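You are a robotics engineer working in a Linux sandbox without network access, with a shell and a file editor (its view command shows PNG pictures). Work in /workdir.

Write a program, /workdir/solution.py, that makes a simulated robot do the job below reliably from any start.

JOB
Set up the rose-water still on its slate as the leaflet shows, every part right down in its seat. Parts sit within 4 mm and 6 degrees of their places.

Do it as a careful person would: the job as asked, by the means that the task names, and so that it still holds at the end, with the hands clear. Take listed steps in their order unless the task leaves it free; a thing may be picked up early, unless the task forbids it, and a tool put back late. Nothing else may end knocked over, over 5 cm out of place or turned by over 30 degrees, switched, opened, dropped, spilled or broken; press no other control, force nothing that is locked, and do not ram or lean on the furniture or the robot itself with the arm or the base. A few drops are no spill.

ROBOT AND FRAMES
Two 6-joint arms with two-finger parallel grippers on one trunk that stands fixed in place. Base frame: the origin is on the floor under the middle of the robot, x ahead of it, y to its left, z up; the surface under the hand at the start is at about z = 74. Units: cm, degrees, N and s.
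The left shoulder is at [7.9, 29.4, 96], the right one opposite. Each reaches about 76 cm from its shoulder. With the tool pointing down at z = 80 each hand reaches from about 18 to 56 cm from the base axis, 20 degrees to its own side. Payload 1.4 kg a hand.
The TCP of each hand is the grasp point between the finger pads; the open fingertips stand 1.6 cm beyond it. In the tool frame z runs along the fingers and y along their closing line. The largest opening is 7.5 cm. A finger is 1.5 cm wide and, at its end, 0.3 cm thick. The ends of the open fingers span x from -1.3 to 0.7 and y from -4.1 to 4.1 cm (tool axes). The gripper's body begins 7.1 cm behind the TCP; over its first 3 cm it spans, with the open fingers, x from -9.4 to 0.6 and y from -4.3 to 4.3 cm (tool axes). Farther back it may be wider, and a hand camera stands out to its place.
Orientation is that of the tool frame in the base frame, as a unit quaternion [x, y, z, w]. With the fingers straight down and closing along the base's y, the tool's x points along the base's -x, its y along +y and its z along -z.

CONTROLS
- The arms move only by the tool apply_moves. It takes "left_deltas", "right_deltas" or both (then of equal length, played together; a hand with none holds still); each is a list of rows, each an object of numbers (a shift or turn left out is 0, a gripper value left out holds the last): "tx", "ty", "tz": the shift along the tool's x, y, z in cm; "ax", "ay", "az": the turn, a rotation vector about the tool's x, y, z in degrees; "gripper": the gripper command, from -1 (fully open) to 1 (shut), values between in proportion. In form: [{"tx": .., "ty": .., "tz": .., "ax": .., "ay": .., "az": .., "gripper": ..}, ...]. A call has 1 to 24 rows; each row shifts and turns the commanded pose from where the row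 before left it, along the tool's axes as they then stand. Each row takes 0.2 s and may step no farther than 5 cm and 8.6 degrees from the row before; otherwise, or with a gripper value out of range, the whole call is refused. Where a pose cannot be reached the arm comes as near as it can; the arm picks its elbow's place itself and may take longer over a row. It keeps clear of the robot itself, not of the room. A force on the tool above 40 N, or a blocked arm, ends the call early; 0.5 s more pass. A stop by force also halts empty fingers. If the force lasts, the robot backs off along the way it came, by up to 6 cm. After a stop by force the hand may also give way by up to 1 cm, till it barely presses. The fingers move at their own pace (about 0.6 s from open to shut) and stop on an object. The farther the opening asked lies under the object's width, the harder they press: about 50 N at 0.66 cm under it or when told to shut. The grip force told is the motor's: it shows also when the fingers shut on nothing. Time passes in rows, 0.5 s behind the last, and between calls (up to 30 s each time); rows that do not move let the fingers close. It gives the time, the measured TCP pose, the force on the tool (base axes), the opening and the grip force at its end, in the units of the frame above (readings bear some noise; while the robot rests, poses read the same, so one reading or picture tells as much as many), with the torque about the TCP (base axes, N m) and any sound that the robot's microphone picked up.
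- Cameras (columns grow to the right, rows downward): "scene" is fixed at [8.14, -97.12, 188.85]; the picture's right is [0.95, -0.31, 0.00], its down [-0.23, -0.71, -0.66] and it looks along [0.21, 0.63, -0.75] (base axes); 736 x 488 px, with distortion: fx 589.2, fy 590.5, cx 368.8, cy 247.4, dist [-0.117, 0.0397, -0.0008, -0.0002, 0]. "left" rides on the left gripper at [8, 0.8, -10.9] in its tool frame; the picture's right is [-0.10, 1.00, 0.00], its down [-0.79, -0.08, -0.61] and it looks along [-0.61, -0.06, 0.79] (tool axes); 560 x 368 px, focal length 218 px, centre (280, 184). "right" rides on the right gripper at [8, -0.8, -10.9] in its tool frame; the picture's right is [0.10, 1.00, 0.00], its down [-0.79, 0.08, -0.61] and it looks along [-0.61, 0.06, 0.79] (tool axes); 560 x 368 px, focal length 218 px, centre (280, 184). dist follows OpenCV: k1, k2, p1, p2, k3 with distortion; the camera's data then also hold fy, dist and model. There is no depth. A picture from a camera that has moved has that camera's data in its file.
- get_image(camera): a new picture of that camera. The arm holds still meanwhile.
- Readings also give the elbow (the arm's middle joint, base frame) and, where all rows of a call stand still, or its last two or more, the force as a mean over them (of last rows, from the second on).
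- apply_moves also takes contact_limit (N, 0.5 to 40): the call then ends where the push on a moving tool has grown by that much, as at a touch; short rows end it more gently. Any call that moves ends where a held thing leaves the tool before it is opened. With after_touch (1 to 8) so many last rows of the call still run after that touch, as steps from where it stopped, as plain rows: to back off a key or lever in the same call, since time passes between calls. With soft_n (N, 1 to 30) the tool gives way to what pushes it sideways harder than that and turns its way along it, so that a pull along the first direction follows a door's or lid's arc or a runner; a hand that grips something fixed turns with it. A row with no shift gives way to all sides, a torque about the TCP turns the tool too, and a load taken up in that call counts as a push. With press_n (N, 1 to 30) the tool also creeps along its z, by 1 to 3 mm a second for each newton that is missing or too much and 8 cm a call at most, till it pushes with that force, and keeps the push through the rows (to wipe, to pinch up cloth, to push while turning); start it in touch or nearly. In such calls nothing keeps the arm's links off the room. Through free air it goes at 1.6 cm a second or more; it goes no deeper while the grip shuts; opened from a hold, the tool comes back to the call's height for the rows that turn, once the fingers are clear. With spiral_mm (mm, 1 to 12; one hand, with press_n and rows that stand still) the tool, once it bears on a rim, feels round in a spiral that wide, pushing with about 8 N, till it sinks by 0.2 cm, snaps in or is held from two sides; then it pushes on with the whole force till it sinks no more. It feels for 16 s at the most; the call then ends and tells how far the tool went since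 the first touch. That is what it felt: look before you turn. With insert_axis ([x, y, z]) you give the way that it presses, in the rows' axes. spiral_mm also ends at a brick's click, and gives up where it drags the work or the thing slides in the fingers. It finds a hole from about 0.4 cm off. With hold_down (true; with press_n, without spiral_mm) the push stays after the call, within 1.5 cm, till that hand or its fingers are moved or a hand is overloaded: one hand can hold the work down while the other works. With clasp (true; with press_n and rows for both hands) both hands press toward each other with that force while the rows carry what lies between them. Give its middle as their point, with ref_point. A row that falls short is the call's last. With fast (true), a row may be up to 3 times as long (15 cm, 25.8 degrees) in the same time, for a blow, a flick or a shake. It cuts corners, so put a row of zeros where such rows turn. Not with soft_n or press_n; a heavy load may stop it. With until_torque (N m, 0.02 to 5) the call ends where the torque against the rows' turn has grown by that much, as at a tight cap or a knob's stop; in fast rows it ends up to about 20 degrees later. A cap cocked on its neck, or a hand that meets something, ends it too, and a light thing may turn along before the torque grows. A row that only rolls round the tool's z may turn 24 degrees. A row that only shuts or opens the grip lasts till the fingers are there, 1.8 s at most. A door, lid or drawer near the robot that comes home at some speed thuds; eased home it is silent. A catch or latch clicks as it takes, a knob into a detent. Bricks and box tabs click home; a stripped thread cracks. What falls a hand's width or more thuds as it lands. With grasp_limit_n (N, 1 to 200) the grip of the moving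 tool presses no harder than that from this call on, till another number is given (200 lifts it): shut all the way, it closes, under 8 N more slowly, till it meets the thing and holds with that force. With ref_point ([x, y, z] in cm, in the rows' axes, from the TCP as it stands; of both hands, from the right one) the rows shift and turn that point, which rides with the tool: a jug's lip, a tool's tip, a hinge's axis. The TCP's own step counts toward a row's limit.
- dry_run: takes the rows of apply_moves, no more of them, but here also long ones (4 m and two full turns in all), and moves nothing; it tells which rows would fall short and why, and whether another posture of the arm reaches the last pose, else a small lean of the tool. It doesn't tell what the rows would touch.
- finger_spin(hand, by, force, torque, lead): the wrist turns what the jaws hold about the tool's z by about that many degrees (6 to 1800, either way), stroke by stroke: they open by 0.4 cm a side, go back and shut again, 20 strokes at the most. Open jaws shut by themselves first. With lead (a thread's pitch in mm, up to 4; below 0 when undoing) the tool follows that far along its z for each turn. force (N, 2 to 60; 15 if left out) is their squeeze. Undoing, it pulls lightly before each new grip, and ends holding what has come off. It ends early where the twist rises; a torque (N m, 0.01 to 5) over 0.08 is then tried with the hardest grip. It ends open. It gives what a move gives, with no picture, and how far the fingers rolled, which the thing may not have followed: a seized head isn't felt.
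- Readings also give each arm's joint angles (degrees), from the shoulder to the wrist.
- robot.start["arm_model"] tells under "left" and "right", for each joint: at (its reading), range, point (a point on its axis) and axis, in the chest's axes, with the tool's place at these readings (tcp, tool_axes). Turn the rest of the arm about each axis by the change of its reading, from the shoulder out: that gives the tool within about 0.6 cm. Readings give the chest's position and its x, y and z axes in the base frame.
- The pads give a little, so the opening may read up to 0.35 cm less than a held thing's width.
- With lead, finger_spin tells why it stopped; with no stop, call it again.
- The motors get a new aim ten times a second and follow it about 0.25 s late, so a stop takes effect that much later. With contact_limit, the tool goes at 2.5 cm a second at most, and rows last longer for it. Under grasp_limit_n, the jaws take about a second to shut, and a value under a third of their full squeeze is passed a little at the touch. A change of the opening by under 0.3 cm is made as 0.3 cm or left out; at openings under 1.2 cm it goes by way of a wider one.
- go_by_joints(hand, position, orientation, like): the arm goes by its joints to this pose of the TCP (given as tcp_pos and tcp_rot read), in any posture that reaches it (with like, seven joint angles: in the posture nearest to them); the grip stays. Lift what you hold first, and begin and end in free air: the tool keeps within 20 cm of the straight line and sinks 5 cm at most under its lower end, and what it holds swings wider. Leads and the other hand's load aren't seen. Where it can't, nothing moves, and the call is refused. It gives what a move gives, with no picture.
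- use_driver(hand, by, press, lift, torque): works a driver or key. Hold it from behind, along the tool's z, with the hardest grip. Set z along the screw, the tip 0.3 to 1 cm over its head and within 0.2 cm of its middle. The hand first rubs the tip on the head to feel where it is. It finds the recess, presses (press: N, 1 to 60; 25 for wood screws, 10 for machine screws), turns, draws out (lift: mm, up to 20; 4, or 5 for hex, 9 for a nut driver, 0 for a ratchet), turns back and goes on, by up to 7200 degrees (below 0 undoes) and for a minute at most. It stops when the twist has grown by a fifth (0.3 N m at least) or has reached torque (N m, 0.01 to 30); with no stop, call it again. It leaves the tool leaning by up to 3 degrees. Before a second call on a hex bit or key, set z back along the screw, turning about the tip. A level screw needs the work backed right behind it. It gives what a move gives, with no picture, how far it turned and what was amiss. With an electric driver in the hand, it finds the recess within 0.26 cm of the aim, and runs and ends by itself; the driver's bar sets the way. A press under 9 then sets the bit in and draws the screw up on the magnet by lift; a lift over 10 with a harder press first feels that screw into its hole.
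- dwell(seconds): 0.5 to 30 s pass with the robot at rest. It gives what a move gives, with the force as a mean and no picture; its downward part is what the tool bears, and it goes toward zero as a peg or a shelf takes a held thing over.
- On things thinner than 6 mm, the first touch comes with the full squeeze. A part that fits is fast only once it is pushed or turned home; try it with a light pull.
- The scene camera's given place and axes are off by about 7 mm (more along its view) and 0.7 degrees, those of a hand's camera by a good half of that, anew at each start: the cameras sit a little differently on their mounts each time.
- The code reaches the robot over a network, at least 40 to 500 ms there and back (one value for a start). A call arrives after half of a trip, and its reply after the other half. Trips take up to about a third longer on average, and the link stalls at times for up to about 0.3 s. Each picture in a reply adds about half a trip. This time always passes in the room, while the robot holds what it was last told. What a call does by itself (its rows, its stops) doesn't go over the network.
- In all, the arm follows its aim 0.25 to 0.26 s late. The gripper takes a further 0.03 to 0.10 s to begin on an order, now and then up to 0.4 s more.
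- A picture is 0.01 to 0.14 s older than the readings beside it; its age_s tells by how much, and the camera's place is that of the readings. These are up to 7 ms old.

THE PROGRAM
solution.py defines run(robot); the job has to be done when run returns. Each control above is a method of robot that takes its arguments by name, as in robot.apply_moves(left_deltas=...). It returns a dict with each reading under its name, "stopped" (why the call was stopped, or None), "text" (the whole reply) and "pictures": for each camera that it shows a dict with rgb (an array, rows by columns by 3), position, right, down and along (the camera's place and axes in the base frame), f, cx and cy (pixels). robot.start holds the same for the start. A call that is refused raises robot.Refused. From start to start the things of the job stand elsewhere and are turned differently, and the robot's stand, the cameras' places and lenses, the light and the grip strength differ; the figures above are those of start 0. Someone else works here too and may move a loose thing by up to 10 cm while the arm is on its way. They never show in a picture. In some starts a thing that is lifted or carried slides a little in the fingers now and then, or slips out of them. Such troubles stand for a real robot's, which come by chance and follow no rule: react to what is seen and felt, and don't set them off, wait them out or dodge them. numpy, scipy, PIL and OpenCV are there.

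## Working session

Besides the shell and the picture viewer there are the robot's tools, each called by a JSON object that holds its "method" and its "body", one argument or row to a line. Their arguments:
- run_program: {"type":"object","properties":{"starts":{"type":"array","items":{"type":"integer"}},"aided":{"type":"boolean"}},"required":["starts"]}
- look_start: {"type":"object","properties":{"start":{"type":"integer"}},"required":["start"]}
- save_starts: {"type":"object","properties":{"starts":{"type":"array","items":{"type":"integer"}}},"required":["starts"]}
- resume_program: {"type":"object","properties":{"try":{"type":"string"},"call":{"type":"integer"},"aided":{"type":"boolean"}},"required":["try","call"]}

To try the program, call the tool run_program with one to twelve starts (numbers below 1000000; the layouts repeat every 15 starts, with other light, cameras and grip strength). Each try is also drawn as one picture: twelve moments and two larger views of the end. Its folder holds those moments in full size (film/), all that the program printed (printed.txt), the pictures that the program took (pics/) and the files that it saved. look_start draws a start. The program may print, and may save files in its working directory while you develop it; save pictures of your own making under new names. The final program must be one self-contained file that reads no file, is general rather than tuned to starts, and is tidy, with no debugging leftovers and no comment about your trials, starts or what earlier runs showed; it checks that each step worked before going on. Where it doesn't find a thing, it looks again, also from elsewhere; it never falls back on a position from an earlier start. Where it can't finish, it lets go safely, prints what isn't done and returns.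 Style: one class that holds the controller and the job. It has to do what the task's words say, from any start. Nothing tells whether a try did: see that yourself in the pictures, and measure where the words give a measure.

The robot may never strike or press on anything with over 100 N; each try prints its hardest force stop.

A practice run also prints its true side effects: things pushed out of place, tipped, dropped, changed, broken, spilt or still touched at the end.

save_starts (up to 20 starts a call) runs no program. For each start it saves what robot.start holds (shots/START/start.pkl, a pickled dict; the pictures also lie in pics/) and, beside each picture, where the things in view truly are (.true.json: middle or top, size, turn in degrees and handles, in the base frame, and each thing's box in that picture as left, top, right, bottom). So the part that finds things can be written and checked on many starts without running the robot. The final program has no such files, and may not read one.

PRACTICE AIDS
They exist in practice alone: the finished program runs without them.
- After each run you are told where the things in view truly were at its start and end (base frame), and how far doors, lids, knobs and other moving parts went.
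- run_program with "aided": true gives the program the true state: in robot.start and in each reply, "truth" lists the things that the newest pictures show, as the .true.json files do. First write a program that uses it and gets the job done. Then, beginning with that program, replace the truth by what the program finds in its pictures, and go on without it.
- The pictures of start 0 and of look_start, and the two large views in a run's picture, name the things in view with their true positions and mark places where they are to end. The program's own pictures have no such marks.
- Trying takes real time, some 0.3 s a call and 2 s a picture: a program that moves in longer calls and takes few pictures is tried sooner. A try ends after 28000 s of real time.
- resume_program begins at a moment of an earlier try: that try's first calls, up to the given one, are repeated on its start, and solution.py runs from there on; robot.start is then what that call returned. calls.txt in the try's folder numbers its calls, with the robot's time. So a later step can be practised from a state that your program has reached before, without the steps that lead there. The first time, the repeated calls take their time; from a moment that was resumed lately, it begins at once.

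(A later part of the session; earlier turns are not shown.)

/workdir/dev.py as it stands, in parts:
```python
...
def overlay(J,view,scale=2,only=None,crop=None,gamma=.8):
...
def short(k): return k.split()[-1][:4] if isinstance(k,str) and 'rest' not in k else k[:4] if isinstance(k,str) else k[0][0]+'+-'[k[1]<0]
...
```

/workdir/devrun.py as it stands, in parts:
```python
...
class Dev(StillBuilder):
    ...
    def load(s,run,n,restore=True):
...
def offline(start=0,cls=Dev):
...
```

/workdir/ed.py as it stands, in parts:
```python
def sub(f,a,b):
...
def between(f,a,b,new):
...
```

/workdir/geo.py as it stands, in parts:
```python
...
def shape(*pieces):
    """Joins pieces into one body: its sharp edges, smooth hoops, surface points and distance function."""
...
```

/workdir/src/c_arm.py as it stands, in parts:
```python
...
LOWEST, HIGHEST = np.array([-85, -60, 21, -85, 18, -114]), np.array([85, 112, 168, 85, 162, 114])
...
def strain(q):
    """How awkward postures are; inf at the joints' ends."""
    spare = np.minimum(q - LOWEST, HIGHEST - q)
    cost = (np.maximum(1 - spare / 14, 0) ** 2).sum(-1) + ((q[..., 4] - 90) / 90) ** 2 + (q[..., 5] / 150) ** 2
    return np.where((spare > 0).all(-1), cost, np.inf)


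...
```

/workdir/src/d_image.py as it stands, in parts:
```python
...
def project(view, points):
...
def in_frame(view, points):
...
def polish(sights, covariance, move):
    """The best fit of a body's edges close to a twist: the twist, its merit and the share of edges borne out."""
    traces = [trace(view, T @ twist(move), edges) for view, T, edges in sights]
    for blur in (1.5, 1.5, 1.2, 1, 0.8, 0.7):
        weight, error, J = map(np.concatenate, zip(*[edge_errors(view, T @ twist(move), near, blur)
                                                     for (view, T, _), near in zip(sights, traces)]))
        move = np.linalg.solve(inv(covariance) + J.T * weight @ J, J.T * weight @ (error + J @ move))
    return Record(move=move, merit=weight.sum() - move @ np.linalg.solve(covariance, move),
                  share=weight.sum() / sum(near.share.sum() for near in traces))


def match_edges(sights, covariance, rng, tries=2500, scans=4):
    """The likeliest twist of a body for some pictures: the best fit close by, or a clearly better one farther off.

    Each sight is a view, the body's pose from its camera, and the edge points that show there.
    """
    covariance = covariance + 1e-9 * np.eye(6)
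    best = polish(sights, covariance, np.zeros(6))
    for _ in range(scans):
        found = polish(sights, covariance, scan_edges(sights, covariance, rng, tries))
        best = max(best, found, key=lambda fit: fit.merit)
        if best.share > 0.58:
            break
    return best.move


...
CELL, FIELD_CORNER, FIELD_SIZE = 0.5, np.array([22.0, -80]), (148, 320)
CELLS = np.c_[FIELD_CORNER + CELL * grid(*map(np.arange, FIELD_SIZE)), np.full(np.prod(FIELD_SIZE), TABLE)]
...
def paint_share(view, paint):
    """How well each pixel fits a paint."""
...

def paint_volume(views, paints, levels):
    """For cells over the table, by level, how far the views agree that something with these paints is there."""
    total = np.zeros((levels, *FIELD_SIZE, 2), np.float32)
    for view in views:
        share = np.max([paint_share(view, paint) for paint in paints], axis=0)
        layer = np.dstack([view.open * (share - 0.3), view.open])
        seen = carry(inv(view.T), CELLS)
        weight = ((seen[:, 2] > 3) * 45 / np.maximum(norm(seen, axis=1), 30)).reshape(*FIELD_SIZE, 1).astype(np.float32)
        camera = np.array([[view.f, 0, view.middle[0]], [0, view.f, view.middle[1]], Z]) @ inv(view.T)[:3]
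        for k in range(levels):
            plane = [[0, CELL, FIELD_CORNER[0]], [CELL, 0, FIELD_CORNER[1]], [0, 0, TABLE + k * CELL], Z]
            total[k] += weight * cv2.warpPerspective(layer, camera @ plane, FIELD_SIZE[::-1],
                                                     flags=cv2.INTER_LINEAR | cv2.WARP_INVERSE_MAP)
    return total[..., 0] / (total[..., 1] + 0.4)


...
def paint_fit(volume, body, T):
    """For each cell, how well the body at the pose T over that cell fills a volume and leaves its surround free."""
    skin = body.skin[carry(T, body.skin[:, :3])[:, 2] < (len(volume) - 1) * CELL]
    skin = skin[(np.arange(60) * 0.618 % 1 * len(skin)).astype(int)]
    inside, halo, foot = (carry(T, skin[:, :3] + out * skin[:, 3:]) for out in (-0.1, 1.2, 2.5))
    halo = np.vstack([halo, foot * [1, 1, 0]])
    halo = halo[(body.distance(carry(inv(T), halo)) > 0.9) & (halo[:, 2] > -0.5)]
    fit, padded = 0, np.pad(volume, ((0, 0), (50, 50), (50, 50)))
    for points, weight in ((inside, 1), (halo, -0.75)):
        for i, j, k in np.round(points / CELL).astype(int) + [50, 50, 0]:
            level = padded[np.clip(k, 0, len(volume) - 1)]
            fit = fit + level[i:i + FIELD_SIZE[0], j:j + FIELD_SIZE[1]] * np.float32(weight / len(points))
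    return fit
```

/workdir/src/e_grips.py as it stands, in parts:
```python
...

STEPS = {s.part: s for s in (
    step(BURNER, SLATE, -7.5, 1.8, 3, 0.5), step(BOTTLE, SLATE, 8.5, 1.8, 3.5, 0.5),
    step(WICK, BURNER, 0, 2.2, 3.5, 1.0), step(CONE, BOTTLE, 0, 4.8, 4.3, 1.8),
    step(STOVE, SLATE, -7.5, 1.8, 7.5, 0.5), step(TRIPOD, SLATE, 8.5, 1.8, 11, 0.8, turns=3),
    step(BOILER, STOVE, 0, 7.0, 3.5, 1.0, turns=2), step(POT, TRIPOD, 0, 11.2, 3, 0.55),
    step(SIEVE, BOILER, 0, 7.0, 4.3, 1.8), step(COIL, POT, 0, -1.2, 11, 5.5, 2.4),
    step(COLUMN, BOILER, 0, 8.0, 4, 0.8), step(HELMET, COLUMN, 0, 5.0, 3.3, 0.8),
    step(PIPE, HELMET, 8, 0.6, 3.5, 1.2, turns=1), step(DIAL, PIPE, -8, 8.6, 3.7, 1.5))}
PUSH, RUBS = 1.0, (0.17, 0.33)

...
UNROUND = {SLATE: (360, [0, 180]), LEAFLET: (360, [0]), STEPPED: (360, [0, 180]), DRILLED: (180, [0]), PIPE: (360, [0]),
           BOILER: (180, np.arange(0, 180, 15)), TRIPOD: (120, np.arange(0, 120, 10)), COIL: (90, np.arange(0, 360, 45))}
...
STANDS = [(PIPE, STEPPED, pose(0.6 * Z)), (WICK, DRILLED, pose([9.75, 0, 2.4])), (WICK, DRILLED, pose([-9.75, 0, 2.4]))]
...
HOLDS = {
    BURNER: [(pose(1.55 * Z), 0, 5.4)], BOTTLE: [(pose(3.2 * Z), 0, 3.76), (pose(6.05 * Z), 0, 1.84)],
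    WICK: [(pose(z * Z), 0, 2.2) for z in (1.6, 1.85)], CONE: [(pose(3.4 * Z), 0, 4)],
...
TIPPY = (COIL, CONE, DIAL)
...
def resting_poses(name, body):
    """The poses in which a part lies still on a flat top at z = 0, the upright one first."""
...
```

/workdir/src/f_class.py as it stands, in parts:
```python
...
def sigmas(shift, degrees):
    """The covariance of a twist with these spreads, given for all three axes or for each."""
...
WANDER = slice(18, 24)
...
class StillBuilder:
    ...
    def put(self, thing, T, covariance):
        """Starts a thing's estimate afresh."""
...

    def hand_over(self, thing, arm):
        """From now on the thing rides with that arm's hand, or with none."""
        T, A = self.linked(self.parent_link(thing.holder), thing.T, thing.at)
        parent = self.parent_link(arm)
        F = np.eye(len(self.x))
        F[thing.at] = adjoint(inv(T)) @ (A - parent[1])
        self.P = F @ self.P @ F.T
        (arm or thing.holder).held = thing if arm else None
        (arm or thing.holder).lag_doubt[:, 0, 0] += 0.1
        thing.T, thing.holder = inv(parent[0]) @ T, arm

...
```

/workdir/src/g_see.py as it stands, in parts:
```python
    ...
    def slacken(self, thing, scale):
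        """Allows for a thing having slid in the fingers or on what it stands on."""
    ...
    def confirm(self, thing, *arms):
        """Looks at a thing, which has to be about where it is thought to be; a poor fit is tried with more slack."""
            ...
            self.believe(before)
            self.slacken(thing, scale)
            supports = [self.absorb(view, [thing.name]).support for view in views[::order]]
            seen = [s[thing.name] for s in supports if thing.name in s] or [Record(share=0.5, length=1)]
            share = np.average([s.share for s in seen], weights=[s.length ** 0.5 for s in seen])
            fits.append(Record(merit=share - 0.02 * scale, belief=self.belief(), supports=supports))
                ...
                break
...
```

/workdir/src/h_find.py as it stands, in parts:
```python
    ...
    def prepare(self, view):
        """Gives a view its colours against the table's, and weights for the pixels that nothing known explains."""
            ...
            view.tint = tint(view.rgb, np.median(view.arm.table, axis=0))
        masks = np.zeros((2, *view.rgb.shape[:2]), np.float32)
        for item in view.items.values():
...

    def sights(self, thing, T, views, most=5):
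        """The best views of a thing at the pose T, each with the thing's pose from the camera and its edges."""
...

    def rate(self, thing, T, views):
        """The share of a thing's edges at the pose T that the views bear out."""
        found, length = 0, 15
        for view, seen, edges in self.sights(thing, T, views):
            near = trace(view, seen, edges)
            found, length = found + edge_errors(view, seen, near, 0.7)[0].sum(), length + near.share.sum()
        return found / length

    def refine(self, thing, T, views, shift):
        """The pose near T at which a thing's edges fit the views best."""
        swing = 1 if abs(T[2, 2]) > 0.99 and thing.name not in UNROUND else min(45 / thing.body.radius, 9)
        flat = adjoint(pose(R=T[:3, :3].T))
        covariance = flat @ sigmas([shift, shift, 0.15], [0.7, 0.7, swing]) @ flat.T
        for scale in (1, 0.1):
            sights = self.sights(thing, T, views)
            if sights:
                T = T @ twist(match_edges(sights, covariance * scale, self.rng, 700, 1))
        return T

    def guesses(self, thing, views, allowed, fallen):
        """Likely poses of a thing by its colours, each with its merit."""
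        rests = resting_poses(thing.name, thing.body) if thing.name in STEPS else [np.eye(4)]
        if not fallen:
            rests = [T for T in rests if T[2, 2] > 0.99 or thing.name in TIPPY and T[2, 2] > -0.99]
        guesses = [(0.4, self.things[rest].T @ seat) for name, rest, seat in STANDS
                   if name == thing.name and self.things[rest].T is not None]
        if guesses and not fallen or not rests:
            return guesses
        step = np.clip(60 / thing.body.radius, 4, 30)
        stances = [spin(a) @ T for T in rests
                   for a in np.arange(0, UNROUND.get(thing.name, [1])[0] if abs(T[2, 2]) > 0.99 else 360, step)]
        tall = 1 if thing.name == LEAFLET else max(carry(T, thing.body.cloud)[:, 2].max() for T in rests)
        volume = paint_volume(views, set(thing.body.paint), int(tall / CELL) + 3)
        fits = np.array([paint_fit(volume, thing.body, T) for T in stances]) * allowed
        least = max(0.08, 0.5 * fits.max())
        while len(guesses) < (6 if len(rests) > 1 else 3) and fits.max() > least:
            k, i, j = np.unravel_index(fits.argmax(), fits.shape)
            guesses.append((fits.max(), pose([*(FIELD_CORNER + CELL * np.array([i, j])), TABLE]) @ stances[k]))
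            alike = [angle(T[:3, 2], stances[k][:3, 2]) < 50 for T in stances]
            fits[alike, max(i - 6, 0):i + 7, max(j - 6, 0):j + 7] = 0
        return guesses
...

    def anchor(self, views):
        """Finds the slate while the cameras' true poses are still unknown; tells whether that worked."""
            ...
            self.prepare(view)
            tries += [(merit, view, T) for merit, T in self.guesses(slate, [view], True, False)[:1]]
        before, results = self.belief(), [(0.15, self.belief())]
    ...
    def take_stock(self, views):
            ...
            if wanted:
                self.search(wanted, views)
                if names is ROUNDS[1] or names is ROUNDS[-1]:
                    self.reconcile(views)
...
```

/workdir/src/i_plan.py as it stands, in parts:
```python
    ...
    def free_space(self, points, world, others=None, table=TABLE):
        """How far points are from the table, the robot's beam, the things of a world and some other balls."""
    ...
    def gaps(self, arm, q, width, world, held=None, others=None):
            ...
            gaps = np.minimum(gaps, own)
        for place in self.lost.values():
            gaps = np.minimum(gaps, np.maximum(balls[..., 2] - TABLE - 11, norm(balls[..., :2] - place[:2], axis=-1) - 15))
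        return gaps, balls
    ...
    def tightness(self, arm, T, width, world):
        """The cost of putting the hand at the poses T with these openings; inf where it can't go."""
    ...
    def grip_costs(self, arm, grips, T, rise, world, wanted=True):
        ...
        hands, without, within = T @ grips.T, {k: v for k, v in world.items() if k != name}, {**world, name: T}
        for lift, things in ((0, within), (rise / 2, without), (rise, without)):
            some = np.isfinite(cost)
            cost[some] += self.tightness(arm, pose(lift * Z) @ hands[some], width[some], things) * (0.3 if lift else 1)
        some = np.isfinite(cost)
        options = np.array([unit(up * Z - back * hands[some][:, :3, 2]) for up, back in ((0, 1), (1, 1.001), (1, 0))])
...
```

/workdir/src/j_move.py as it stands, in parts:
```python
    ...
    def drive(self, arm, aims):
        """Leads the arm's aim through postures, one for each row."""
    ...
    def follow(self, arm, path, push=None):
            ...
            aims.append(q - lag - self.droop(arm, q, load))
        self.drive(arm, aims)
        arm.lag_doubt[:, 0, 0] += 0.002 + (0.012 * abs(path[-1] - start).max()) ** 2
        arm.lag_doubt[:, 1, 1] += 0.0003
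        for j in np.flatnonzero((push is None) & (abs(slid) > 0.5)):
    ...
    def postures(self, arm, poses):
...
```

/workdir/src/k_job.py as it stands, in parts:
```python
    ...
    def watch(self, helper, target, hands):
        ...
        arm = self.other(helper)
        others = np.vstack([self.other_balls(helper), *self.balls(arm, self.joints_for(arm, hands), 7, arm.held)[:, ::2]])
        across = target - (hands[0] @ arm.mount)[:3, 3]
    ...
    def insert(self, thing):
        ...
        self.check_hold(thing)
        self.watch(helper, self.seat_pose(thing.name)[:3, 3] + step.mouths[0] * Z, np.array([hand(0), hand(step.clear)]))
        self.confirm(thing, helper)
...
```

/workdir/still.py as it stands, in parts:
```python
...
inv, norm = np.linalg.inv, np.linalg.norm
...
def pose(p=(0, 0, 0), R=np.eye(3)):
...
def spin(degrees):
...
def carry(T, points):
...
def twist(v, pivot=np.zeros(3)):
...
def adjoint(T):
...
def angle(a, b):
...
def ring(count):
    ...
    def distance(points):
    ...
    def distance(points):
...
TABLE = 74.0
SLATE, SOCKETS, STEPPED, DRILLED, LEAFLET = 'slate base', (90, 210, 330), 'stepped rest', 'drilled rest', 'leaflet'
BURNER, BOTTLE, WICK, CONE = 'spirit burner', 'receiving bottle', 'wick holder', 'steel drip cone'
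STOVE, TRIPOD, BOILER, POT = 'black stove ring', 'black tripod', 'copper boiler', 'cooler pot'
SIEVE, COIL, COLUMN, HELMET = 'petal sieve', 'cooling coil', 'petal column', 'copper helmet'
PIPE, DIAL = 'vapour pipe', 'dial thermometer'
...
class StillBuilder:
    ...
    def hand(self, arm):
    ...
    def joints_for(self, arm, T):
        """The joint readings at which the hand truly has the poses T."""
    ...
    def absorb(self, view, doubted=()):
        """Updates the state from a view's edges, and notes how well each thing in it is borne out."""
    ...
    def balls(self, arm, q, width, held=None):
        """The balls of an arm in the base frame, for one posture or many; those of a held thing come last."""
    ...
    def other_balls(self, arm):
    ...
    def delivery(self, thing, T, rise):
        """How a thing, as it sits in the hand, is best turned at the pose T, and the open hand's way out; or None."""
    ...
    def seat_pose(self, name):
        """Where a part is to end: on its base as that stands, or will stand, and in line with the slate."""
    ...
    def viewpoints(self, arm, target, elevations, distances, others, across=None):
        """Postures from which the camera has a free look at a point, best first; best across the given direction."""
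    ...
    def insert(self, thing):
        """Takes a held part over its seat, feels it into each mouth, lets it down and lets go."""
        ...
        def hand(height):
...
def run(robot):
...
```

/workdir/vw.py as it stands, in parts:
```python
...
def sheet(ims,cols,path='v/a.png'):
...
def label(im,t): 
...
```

```bash
cd /workdir && cat > /tmp/t.py <<'EOF'
import sys; sys.path.insert(0,'/workdir')
from devrun import *
J=offline(0); v=J.load('/workdir/runs/021_start26',103); J.absorb(v,[POT]); L,R=J.arms; th=R.held
target=J.seat_pose(POT)[:3,3]+.55*Z; hands=np.array([J.hand(R),pose(-3*Z)@J.hand(R)])
others=np.vstack([J.other_balls(L),*J.balls(R,J.joints_for(R,hands),7,R.held)[:,::2]])
print(np.isnan(others).any(axis=1).sum(),J.joints_for(R,hands),R.q)
Q=J.viewpoints(L,target,[32,22,45,58],[21,26,32,40,50],others,target-(hands[0]@R.mount)[:3,3]); print(Q[:3])
way=J.delivery(th,J.seat_pose(POT),3); H=np.array([pose(h*Z)@J.seat_pose(POT)@way.spin@inv(th.T) for h in (0,3)]); print(J.joints_for(R,H))
EOF
python3 /tmp/t.py
```

```text
0 [[30.52 56.09 27.37 64.21 98.84 11.89]
 [30.56 51.83 42.4  53.45 98.87 11.92]] [30.52 56.09 27.37 64.21 98.84 11.89]
[[ 15.83 -42.17 124.99  45.84  74.58 -12.6 ]
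 [ -9.13 -25.57 115.38  54.85  48.84 -43.76]
 [-10.73 -26.12 118.07  40.29  64.57 -22.49]]
[[ 31.04  52.08  42.24  53.88 101.33  16.02]
 [ 31.    56.35  27.2   64.65 101.31  15.98]]
```

```bash
cd /workdir && grep -h -B4 -A1 "was stopped" runs/020_start2[02]/log.txt | cut -c1-260
```

```text
  glide err [-0.26 -0.22 -1.27] 1.3 
 look 18 r 0.68/154  true c[68.4, -6.5, 79.4] foot 76.4 tilt 1
 width 5.81 gap 5.94
SET_DOWN petal column [ 42. -62.  74.] [0. 0. 1.]
SETBACK the right arm was stopped: stopped in row 6 (right hand): the held thing left the tool; the commanded pose is now the measured one
LOSE petal column [ 69.05 -17.26  82.24] [68.4, -6.5, 79.4]
--
  glide err [-0.35  0.07 -0.38] 0.5 
 look 37 l 0.55/112  true c[33.0, 28.2, 75.6] foot 74.0 tilt 0
  glide err [ 0.27 -0.11  0.07] 0.7 
 look 38 l 0.57/116  true c[33.0, 28.2, 75.6] foot 74.0 tilt 0
SETBACK the left arm was stopped: stopped in row 6 (left hand): the held thing left the tool; the commanded pose is now the measured one
LOSE spirit burner [33.17 28.62 78.23] [33.0, 28.2, 75.6]
--
  glide err [-0.03 -0.07 -0.1 ] 0.2 off [-0.04 -0.07  1.7 ] tilt 0.4
 look 217 r 0.56/45 off [-0.06  0.04  1.79] tilt 1.7 true c[54.9, -2.4, 81.2] foot 79.7 tilt 8
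 look 218 l 0.37/6 off [-0.06  0.04  1.79] tilt 1.7 true c[54.9, -2.4, 81.2] foot 79.6 tilt 8
  glide err [-0.03 -0.07 -0.06] 0.3 off [-0.04 -0.08  1.24] tilt 0.5
SETBACK the right arm was stopped: stopped in row 5 (right hand): the held thing left the tool; the commanded pose is now the measured one
LOSE wick holder [54.71 -2.01 78.9 ] [54.9, -2.4, 81.2]
--
  glide err [0.07 0.04 0.01] 0.3 
 look 180 r 0.76/99  true c[35.9, -3.9, 79.7] foot 74.6 tilt 0
  glide err [0.06 0.17 0.22] 0.3 
  glide err [-0.01 -0.09 -0.09] 0.2 
SETBACK the right arm was stopped: stopped in row 6 (right hand): the held thing left the tool; the commanded pose is now the measured one
LOSE vapour pipe [36.69 -3.73 79.22] [35.9, -3.9, 79.7]
```

```bash
cd /workdir && cp -r src old/src_021 && cat > /tmp/e.py <<'EOF'
import sys; sys.path.insert(0,'/workdir')
from ed import *
# seats as they appear
between('e_grips.py','STEPS = {','PUSH, RUBS','''STEPS = {s.part: s for s in (
    step(BURNER, SLATE, -7.5, 1.96, 3, 0.5), step(BOTTLE, SLATE, 8.5, 1.9, 3.5, 0.5),
    step(WICK, BURNER, 0, 2.12, 3.5, 1.0), step(CONE, BOTTLE, 0, 4.75, 4.3, 1.8),
    step(STOVE, SLATE, -7.5, 1.89, 7.5, 0.5), step(TRIPOD, SLATE, 8.5, 1.82, 11, 0.8, turns=3),
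    step(BOILER, STOVE, 0, 7.0, 3.5, 1.0, turns=2), step(POT, TRIPOD, 0, 11.32, 3, 0.55),
    step(SIEVE, BOILER, 0, 7.0, 4.3, 1.8), step(COIL, POT, 0, -1.3, 11, 5.5, 2.4),
    step(COLUMN, BOILER, 0, 8.0, 4, 0.8), step(HELMET, COLUMN, 0, 5.02, 3.3, 0.8),
    step(PIPE, HELMET, 8, 0.6, 3.5, 1.2, turns=1), step(DIAL, PIPE, -8, 8.54, 3.7, 1.5))}
''')
sub('e_grips.py','BURNER: [(pose(1.55 * Z)','BURNER: [(pose(1.7 * Z)')
sub('c_arm.py','''    cost = (np.maximum(1 - spare / 14, 0) ** 2).sum(-1) + ((q[..., 4] - 90) / 90) ** 2 + (q[..., 5] / 150) ** 2
''','''    cost = (np.maximum(1 - spare / 14, 0) ** 2).sum(-1) + ((q[..., 4] - 90) / 90) ** 2 + (q[..., 5] / 150) ** 2
    cost += 2 * np.maximum(1 - (q[..., 2] - LOWEST[2]) / 28, 0) ** 2
''')
sub('i_plan.py','''        for lift, things in ((0, within), (rise / 2, without), (rise, without)):
            some = np.isfinite(cost)
            cost[some] += self.tightness(arm, pose(lift * Z) @ hands[some], width[some], things) * (0.3 if lift else 1)
''','''        shut = np.broadcast_to(grips.gap, cost.shape)
        for lift, gap, things, share in ((0, width, within, 1), (0, shut, without, 0.5),
                                         (rise / 2, shut, without, 0.3), (rise, shut, without, 0.3)):
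            some = np.isfinite(cost)
            cost[some] += share * self.tightness(arm, pose(lift * Z) @ hands[some], gap[some], things)
''')
sub('k_job.py','''*self.balls(arm, self.joints_for(arm, hands), 7, arm.held)[:, ::2]])''','''*self.balls(arm, self.postures(arm, hands), 7, arm.held)[:, ::2]])''')
sub('k_job.py','np.array([hand(0), hand(step.clear)]))','[hand(0), hand(step.mouths[0] + 1.7)])')
# contact
sub('f_class.py','''    def hand_over(self''','''    def jolt(self, arm, scale):
        """Allows for the play in an arm's joints, which a touch shifts without the readings showing it."""
        self.P[arm.at, arm.at][WANDER, WANDER] += sigmas(0.08, 0.25) * scale ** 2

    def hand_over(self''')
sub('j_move.py','''        self.drive(arm, aims)
''','''        self.drive(arm, aims)
        self.jolt(arm, push is not None)
''')
sub('g_see.py','''            self.slacken(thing, scale)
''','''            self.slacken(thing, scale)
            for arm in arms:
                self.jolt(arm, scale / 3)
''')
# masks and tumbles
sub('d_image.py','''        layer = np.dstack([view.open * (share - 0.3), view.open])
''','''        trust = view.open * (1 - share * view.explained) + (1 - view.open) * share * (1 - view.explained)
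        layer = np.dstack([trust * (share - 0.3), trust]).astype(np.float32)
''')
between('d_image.py','        camera = np.array([[view.f','    return total[..., 0]','''        for k in range(levels):
            total[k] += weight * cv2.warpPerspective(layer, cell_pixels(view, k), FIELD_SIZE[::-1],
                                                     flags=cv2.INTER_LINEAR | cv2.WARP_INVERSE_MAP)
''')
sub('d_image.py','def paint_volume(','''def cell_pixels(view, level):
    """The homography from a level of cells to a view's pixels."""
    camera = np.array([[view.f, 0, view.middle[0]], [0, view.f, view.middle[1]], Z]) @ inv(view.T)[:3]
    return camera @ [[0, CELL, FIELD_CORNER[0]], [CELL, 0, FIELD_CORNER[1]], [0, 0, TABLE + level * CELL], Z]


def paint_volume(''')
sub('d_image.py','''    return fit

''','''    return fit


def tumble_fit(volume, body, seeds, rng):
    """Poses through some seed points, turned any way, at which a body fills a volume well, and how well."""
    skin = body.skin[(np.arange(50) * 0.618 % 1 * len(body.skin)).astype(int)]
    inside, halo = skin[:, :3] - 0.1 * skin[:, 3:], skin[:, :3] + 1.2 * skin[:, 3:]
    points = np.vstack([inside, halo[body.distance(halo) > 0.9]])

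    def merit(T):
        cells = np.round((carry(T, points) - CELLS[0]) / CELL).astype(int)
        i, j, k = np.moveaxis(np.clip(cells, 0, [FIELD_SIZE[0] - 1, FIELD_SIZE[1] - 1, len(volume) - 1]), -1, 0)
        values = volume[k, i, j]
        return values[:, :50].mean(1) - 0.75 * values[:, 50:].mean(1) - (cells[:, :50, 2] < 0).mean(1)

    R = Rotation.from_quat(rng.normal(size=(20000, 4))).as_matrix()
    T = pose(rng.choice(seeds, len(R)), R) @ pose(-rng.choice(inside, len(R)))
    T = T[np.argsort(-merit(T))[:400]]
    for size in np.linspace(1, 0.15, 50):
        trial = T @ twist(size * rng.normal(size=(len(T), 6)) * np.repeat([0.5, 0.5 / body.radius], 3), body.centre)
        T = np.where((merit(trial) > merit(T))[:, None, None], trial, T)
    return T, merit(T)

''')
between('h_find.py','        masks = np.zeros((2,','    def sights','''        solids, rests, slate, rings = np.zeros((4, *view.rgb.shape[:2]), np.float32)
        for key, item in view.items.items():
            for shell in item.body.shells:
                points = carry(item.T, shell)
                pixels = project(view, points[points[:, 2] > 1]).round().clip(-9999, 9999).astype(np.int32)
                if len(pixels) > 2:
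                    mask = {SLATE: slate, DRILLED: rests, STEPPED: rests}.get(key, solids)
                    cv2.fillConvexPoly(mask, cv2.convexHull(pixels), 1)
            if key == SLATE:
                points = carry(item.T, item.body.skin[item.body.paint == 'brass', :3])
                rings[tuple(project(view, points[in_frame(view, points)]).round().astype(int).T[::-1])] = 1
        if self.inland is not None:
            top = np.float32(self.inland.reshape(FIELD_SIZE) > 0)
            solids = np.maximum(solids, 1 - cv2.warpPerspective(top, cell_pixels(view, 0), view.rgb.shape[1::-1]))
        solids, rests, slate = (cv2.dilate(mask, np.ones((3, 3))) for mask in (solids, rests, slate))
        view.open = (1 - solids) * (1 - rests)
        view.explained = np.max([solids, rests * paint_share(view, 'wood'), slate * paint_share(view, 'slate'),
                                 cv2.dilate(rings, np.ones((7, 7)))], axis=0)

''')
between('h_find.py','    def rate(','    def anchor','''    def rate(self, thing, T, views):
        """The share of a thing's edges at the pose T that the views bear out, each within its own small error."""
        found, length = 0, 15
        for sight in self.sights(thing, T, views):
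            fit = polish([sight], sigmas(0.04, 0.1), np.zeros(6))
            found, length = found + fit.merit, length + fit.length
        return found / length

    def refine(self, thing, T, views, shift, free):
        """The pose near T at which a thing's edges fit the views best; unless it is free it stays as it rests."""
        swing = min(45 / thing.body.radius, 9)
        frame = adjoint(pose(thing.body.centre, T[:3, :3].T))
        covariance = frame @ (sigmas(shift / 2, 1.3 * swing) if free else sigmas(
            [shift, shift, 0.15], [0.7, 0.7, 1 if abs(T[2, 2]) > 0.99 and thing.name not in UNROUND else swing])) @ frame.T
        for scale in (1, 0.4, 0.1) if free else (1, 0.1):
            sights = self.sights(thing, T, views)
            if sights:
                T = T @ twist(match_edges(sights, covariance * scale, self.rng, 700, 1))
        return T

    def lying(self, thing, views, allowed, fallen):
        """Likely poses of a thing on the bare table by its colours, each with its merit."""
        rests = resting_poses(thing.name, thing.body) if thing.name in STEPS else [np.eye(4)]
        if not fallen:
            rests = [T for T in rests if T[2, 2] > 0.99 or thing.name in TIPPY and T[2, 2] > -0.99]
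        step = np.clip(60 / thing.body.radius, 4, 30)
        stances = [spin(a) @ T for T in rests
                   for a in np.arange(0, UNROUND.get(thing.name, [1])[0] if abs(T[2, 2]) > 0.99 else 360, step)]
        tall = 1 if thing.name == LEAFLET else max(carry(T, thing.body.cloud)[:, 2].max() for T in rests)
        volume = paint_volume(views, set(thing.body.paint), int(tall / CELL) + 3)
        fits = np.array([paint_fit(volume, thing.body, T) for T in stances]) * allowed
        least, guesses = max(0.08, 0.5 * fits.max()), []
        while len(guesses) < (6 if len(rests) > 1 else 3) and fits.max() > least:
            k, i, j = np.unravel_index(fits.argmax(), fits.shape)
            guesses.append((fits.max(), pose([*(FIELD_CORNER + CELL * np.array([i, j])), TABLE]) @ stances[k]))
            alike = [angle(T[:3, 2], stances[k][:3, 2]) < 50 for T in stances]
            fits[alike, max(i - 6, 0):i + 7, max(j - 6, 0):j + 7] = 0
        return guesses

    def leaning(self, thing, views):
        """Likely poses of a thing on or against others by its colours, each with its merit."""
        volume, world = paint_volume(views, set(thing.body.paint), 44), self.world()
        cells = np.argwhere((volume > 0.25) & (self.inland.reshape(FIELD_SIZE) > 0))
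        seeds = CELLS[0] + CELL * cells[:, [1, 2, 0]]
        room = self.free_space(np.vstack([seeds, CELLS[:1]]), world, table=0)[:-1]
        volume[tuple(cells[room < -0.2].T)] = -0.5
        seeds, guesses = seeds[(room > 0) & (room < 3)], []
        poses, merits = tumble_fit(volume, thing.body, seeds, self.rng) if len(seeds) else ([], np.zeros(0))
        for i in np.argsort(-merits)[:(merits > 0.1).sum()]:
            gaps = carry(poses[i], [thing.body.centre]) - [carry(T, [thing.body.centre])[0] for _, T in guesses] if guesses else []
            alike = [norm(gap) < 2.5 and angle(T[:3, 2], poses[i][:3, 2]) < 25 for gap, (_, T) in zip(gaps, guesses)]
            if len(guesses) < 12 and not any(alike) and -0.8 < self.clearance(thing, poses[i], world, 0) < 1:
                guesses.append((merits[i], poses[i]))
        return guesses

    def clearance(self, thing, T, world, table=TABLE):
        return self.free_space(carry(T, thing.body.cloud[::3]), world, table=table).min()

    def sunk(self, thing, T):
        """The pose T, moved straight down or up till the thing just bears on what is under it."""
        world, T = self.world(thing.name), pose(Z) @ T
        for _ in range(25):
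            T = pose(-(self.clearance(thing, T, world) + 0.05).clip(0, 3) * Z) @ T
        return T

    def guesses(self, thing, views, allowed, fallen):
        """Poses worth trying for a thing, each with its merit and whether the thing is free to tilt there."""
        homes = [self.things[rest].T @ seat for name, rest, seat in STANDS
                 if name == thing.name and self.things[rest].T is not None]
        guesses = [(0.4, T, False) for T in homes]
        if fallen or not homes:
            guesses += [(merit, T, False) for merit, T in self.lying(thing, views, allowed, fallen)]
        if fallen and thing.name in STEPS:
            guesses += [(merit, T, True) for merit, T in self.leaning(thing, views)]
            if STEPS[thing.name].base in self.seated + [SLATE] and self.things[SLATE].T is not None:
                guesses.append((0.3, self.seat_pose(thing.name), True))
        if thing.name in self.lost:
            leans = [np.zeros(3)] + list(0.4 * ring(6)) * (thing.name in STEPS)
            guesses += [(0.3, self.sunk(thing, self.lost[thing.name] @ twist(np.r_[0, 0, 0, lean], thing.body.centre)),
                         thing.name in STEPS) for lean in leans]
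        return guesses

    def search(self, things, views, fallen=False):
        """The poses that views offer for things, the best borne out first."""
        for view in views:
            self.prepare(view)
        allowed = (self.inland > 1.2) & (CELLS[:, 0] < 87) & (self.free_space(CELLS + Z, self.world()) > 0)
        offers = []
        for thing in things:
            for merit, T, free in self.guesses(thing, views, allowed.reshape(FIELD_SIZE), fallen):
                T = self.refine(thing, T, views, 0.8 + 0.04 * thing.body.radius, free)
                if thing.name in UNROUND:
                    spins = T @ spin(np.array(UNROUND[thing.name][1]))
                    T = self.refine(thing, max(spins, key=lambda T: self.rate(thing, T, views)), views, 0.25, free)
                rating = self.rate(thing, T, views) - 0.02 * (1 - T[2, 2]) - 0.03 * free
                if not free or self.clearance(thing, T, self.world()) < 0.5:
                    offers.append(Record(thing=thing, T=T, merit=merit, rating=rating,
                                         place=carry(T, [thing.body.centre])[0]))
        return sorted(offers, key=lambda offer: -offer.rating - 0.3 * offer.merit)

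    def accept(self, offer, least):
        """Gives a missing thing an offered pose if that is borne out so well and there is room for it."""
        thing = offer.thing
        rivals = self.world(*[rest for name, rest, _ in STANDS if name == thing.name])
        crowded = self.free_space(carry(offer.T, thing.body.skin[::5, :3]), rivals) < -0.35
        if thing.T is None and offer.rating > least and crowded.mean() < 0.1:
            self.put(thing, offer.T, self.standing(offer.T, 0.3))
            self.lost.pop(thing.name, None)

    @staticmethod
    def standing(T, shift):
        """The covariance of a thing that rests at about the pose T."""
        flat = adjoint(pose(R=T[:3, :3].T))
        upright = T[2, 2] > 0.995 and T[2, 3] < TABLE + 0.4
        return flat @ sigmas([shift, shift, 0.03 if upright else 0.1], [0.15, 0.15, 3] if upright else 2.5) @ flat.T

''')
sub('d_image.py','''    return Record(move=move, merit=weight.sum() - move @ np.linalg.solve(covariance, move),
                  share=weight.sum() / sum(near.share.sum() for near in traces))''','''    return Record(move=move, merit=weight.sum() - move @ np.linalg.solve(covariance, move),
                  length=sum(near.share.sum() for near in traces))''')
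sub('d_image.py','the twist, its merit and the share of edges borne out','the twist, the length borne out and the whole length')
sub('d_image.py','if best.share > 0.58:','if best.merit > 0.56 * best.length:')
sub('h_find.py','self.guesses(slate, [view], True, False)[:1]','self.lying(slate, [view], True, False)[:1]')
sub('h_find.py','''                self.search(wanted, views)
''','''                for offer in self.search(wanted, views):
                    self.accept(offer, 0.4)
''')
sub('i_plan.py','''        for place in self.lost.values():
''','''        for name, T in self.lost.items():
            place = carry(T, [self.things[name].body.centre])[0]
''')
EOF
python3 /tmp/e.py; python3 build.py
cat > t34.py <<'EOF'
"lost search replay: run:first:last:thing[:snap before loss]"
from devrun import *
cv2.setNumThreads(1)
J=offline(0); N={short(n):n for n in J.things}; ims=[]
for a in sys.argv[1:]:
    run,i,j,name,*b=a.split(':'); run='runs/'+run.replace('_','_start'); th=J.things[N[name]]; last=None
    if b: v=J.load(run,int(b[0])); last=J.place(th)
    J.load(run,int(j)); V=[J.load(run,n,False) for n in range(int(i),int(j)+1)]; th.T=None; J.lost={th.name:last} if b else {}
    t=time.time(); O=J.search([th],V,True); tr=[o for v in V for o in v.truth or [] if o['name']==th.name]
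    print(a,'%.0fs'%(time.time()-t),'true',tr and (tr[-1]['centre'],tr[-1]['tilt']),len(O))
    for o in O[:5]: print('   ',o.place,'tilt %d merit %.2f rating %.2f'%(angle(o.T[:3,2],Z),o.merit,o.rating))
    if O:
        th.T=O[0].T; v=min(V,key=lambda v:norm(v.T[:3,3]-O[0].place))
        ims+=[vw.label(overlay(J,v,300,only=o,crop=(O[0].place,2.6*th.body.radius+2)),a) for o in ([],[th.name])]
vw.sheet(ims,4)
EOF
grep -h -A7 "^LOSE" runs/020_start2[02]/log.txt runs/020_start18/log.txt | grep -v "glide\|PICK\|SETB" | cut -c1-60 | awk '/LOSE/{printf "\n%s %s: ",$2,$3} /look/{printf "%s ",$2}' ; echo
```

```text
petal column: 19 20 21 22 23 24 
spirit burner: 39 40 41 42 43 
wick holder: 219 220 221 222 223 224 
vapour pipe: 181 182 183 184 185 
vapour pipe: 187 188 189 190 191 
vapour pipe: 193 194 195 196 197 198 
vapour pipe: 213 214 215 216 217 218 
receiving bottle: 29 30 31 32 33 
cooling coil: 200 201 202 203 
dial thermometer: 280 281 282 283 284 285 
```

```bash
cd /workdir && python3 -c "import still" && sed -n '/    def inspect/,$p' src/h_find.py | head -5; (python3 t34.py 020_20:219:222:hold:218 020_22:181:184:pipe:180 020_20:19:22:colu:18 020_20:39:42:burn:38 > o1.txt 2>&1; cp v/a.png v/b.png) ; cat o1.txt
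```

```text
    def inspect(self, target, count=3):
        """Views of a place from several sides."""
        views = []
        for arm in sorted(self.arms, key=lambda arm: (arm.held is not None, norm(arm.root - target))):
            if len(views) == count or arm.held:
020_20:219:222:hold:218 6s true ([54.3, -2.6, 79.9], 24) 28
    [53.67 -2.   79.92] tilt 25 merit 0.30 rating 0.48
    [53.66 -1.99 79.92] tilt 25 merit 0.30 rating 0.48
    [53.62 -1.98 79.9 ] tilt 22 merit 0.30 rating 0.48
    [53.66 -1.99 79.92] tilt 25 merit 0.30 rating 0.48
    [53.66 -2.   79.92] tilt 24 merit 0.30 rating 0.48
020_22:181:184:pipe:180 20s true ([41.0, -1.6, 78.3], 98) 27
    [41.43 -1.82 78.31] tilt 97 merit 0.42 rating 0.63
    [41.44 -1.81 78.29] tilt 97 merit 0.34 rating 0.64
    [41.44 -1.81 78.29] tilt 97 merit 0.30 rating 0.64
    [40.44 -2.78 79.54] tilt 136 merit 0.38 rating 0.46
    [37.71 -2.   79.  ] tilt 14 merit 0.30 rating 0.44
020_20:19:22:colu:18 8s true ([68.3, 9.2, 77.0], 91) 25
    [67.18  9.59 76.88] tilt 90 merit 0.35 rating 0.46
    [67.85  9.79 76.88] tilt 90 merit 0.34 rating 0.42
    [67.26  9.68 76.8 ] tilt 89 merit 0.32 rating 0.42
    [67.32  9.75 76.76] tilt 89 merit 0.29 rating 0.42
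    [66.31  8.51 77.57] tilt 49 merit 0.30 rating 0.30
020_20:39:42:burn:38 5s true ([33.9, 28.3, 75.6], 0) 14
    [33.1  28.86 75.75] tilt 0 merit 0.66 rating 0.51
    [33.08 28.85 74.77] tilt 178 merit 0.53 rating 0.51
    [33.09 28.85 75.75] tilt 1 merit 0.30 rating 0.48
    [33.09 28.85 75.76] tilt 0 merit 0.30 rating 0.48
    [33.09 28.85 75.75] tilt 1 merit 0.30 rating 0.48
```

View /workdir/v/b.png

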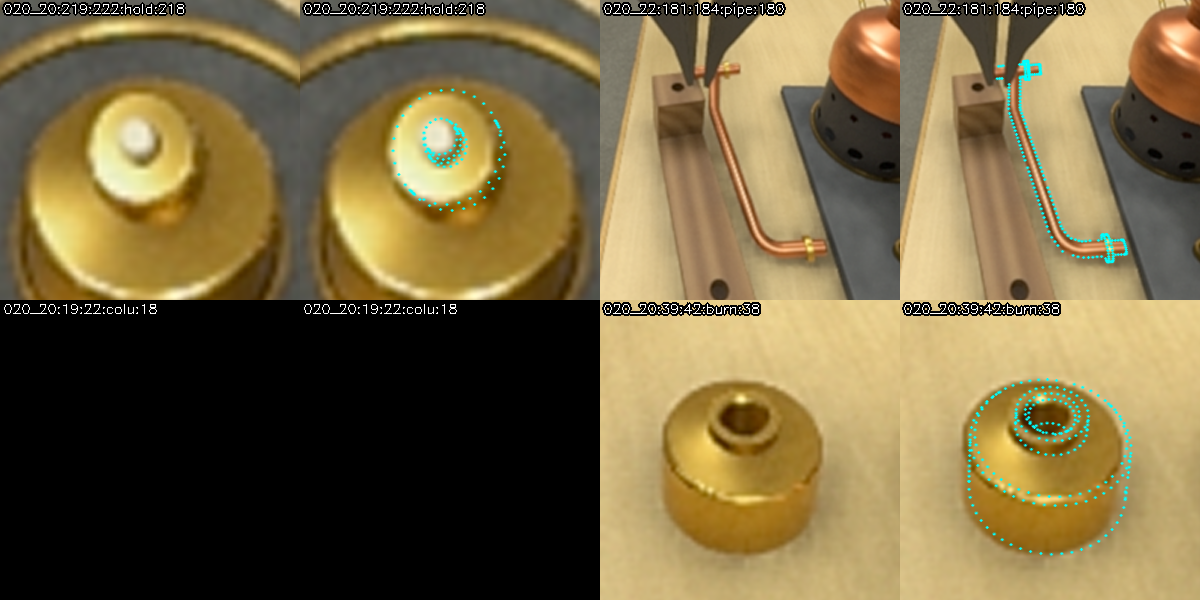

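```bash
cd /workdir && for r in runs/021_start2[4-9]; do echo -n "$r: "; grep "^ look" $r/log.txt | awk '{for(i=4;i<=NF;i++) if($i ~ /^[a-z]+:0\.[0-9]+\/[0-9]+$/){printf "%s@%s ",$i,$2}}' | tr ' ' '\n' | awk -F'[:/@]' 'NF>3{c[$1]++; if(c[$1]<=4) s[$1]=s[$1]" "$2"/"$3"@"$4} END{for(k in c) printf "%s x%d%s; ",k,c[k],s[k]}'; echo; done
```

```text
runs/021_start24: bott x1 0.16/63@227*; dril x1 0.21/31@176*; helm x2 0.25/46@17 0.31/20@217; ring x8 0.20/33@71** 0.22/31@72** 0.29/25@73** 0.16/38@74**; boil x1 0.19/39@114; trip x1 0.03/54@227*; 
runs/021_start25: ring x1 0.07/33@30; 
runs/021_start26: helm x1 0.28/32@193**; boil x1 0.28/83@106; colu x1 0.16/23@178; trip x4 0.25/178@118 0.25/191@120 0.24/193@121 0.24/193@122; 
runs/021_start27: helm x1 0.25/67@174; 
runs/021_start28: boil x2 0.32/49@69 0.29/52@70; 
runs/021_start29: dril x1 0.25/51@57; siev x7 0.09/25@15 0.09/25@15 0.09/25@15 0.28/29@20**; boil x10 0.17/56@15 0.17/56@15 0.17/56@15 0.05/137@16; burn x3 0.14/110@21 0.14/111@21 0.05/115@21; 
```

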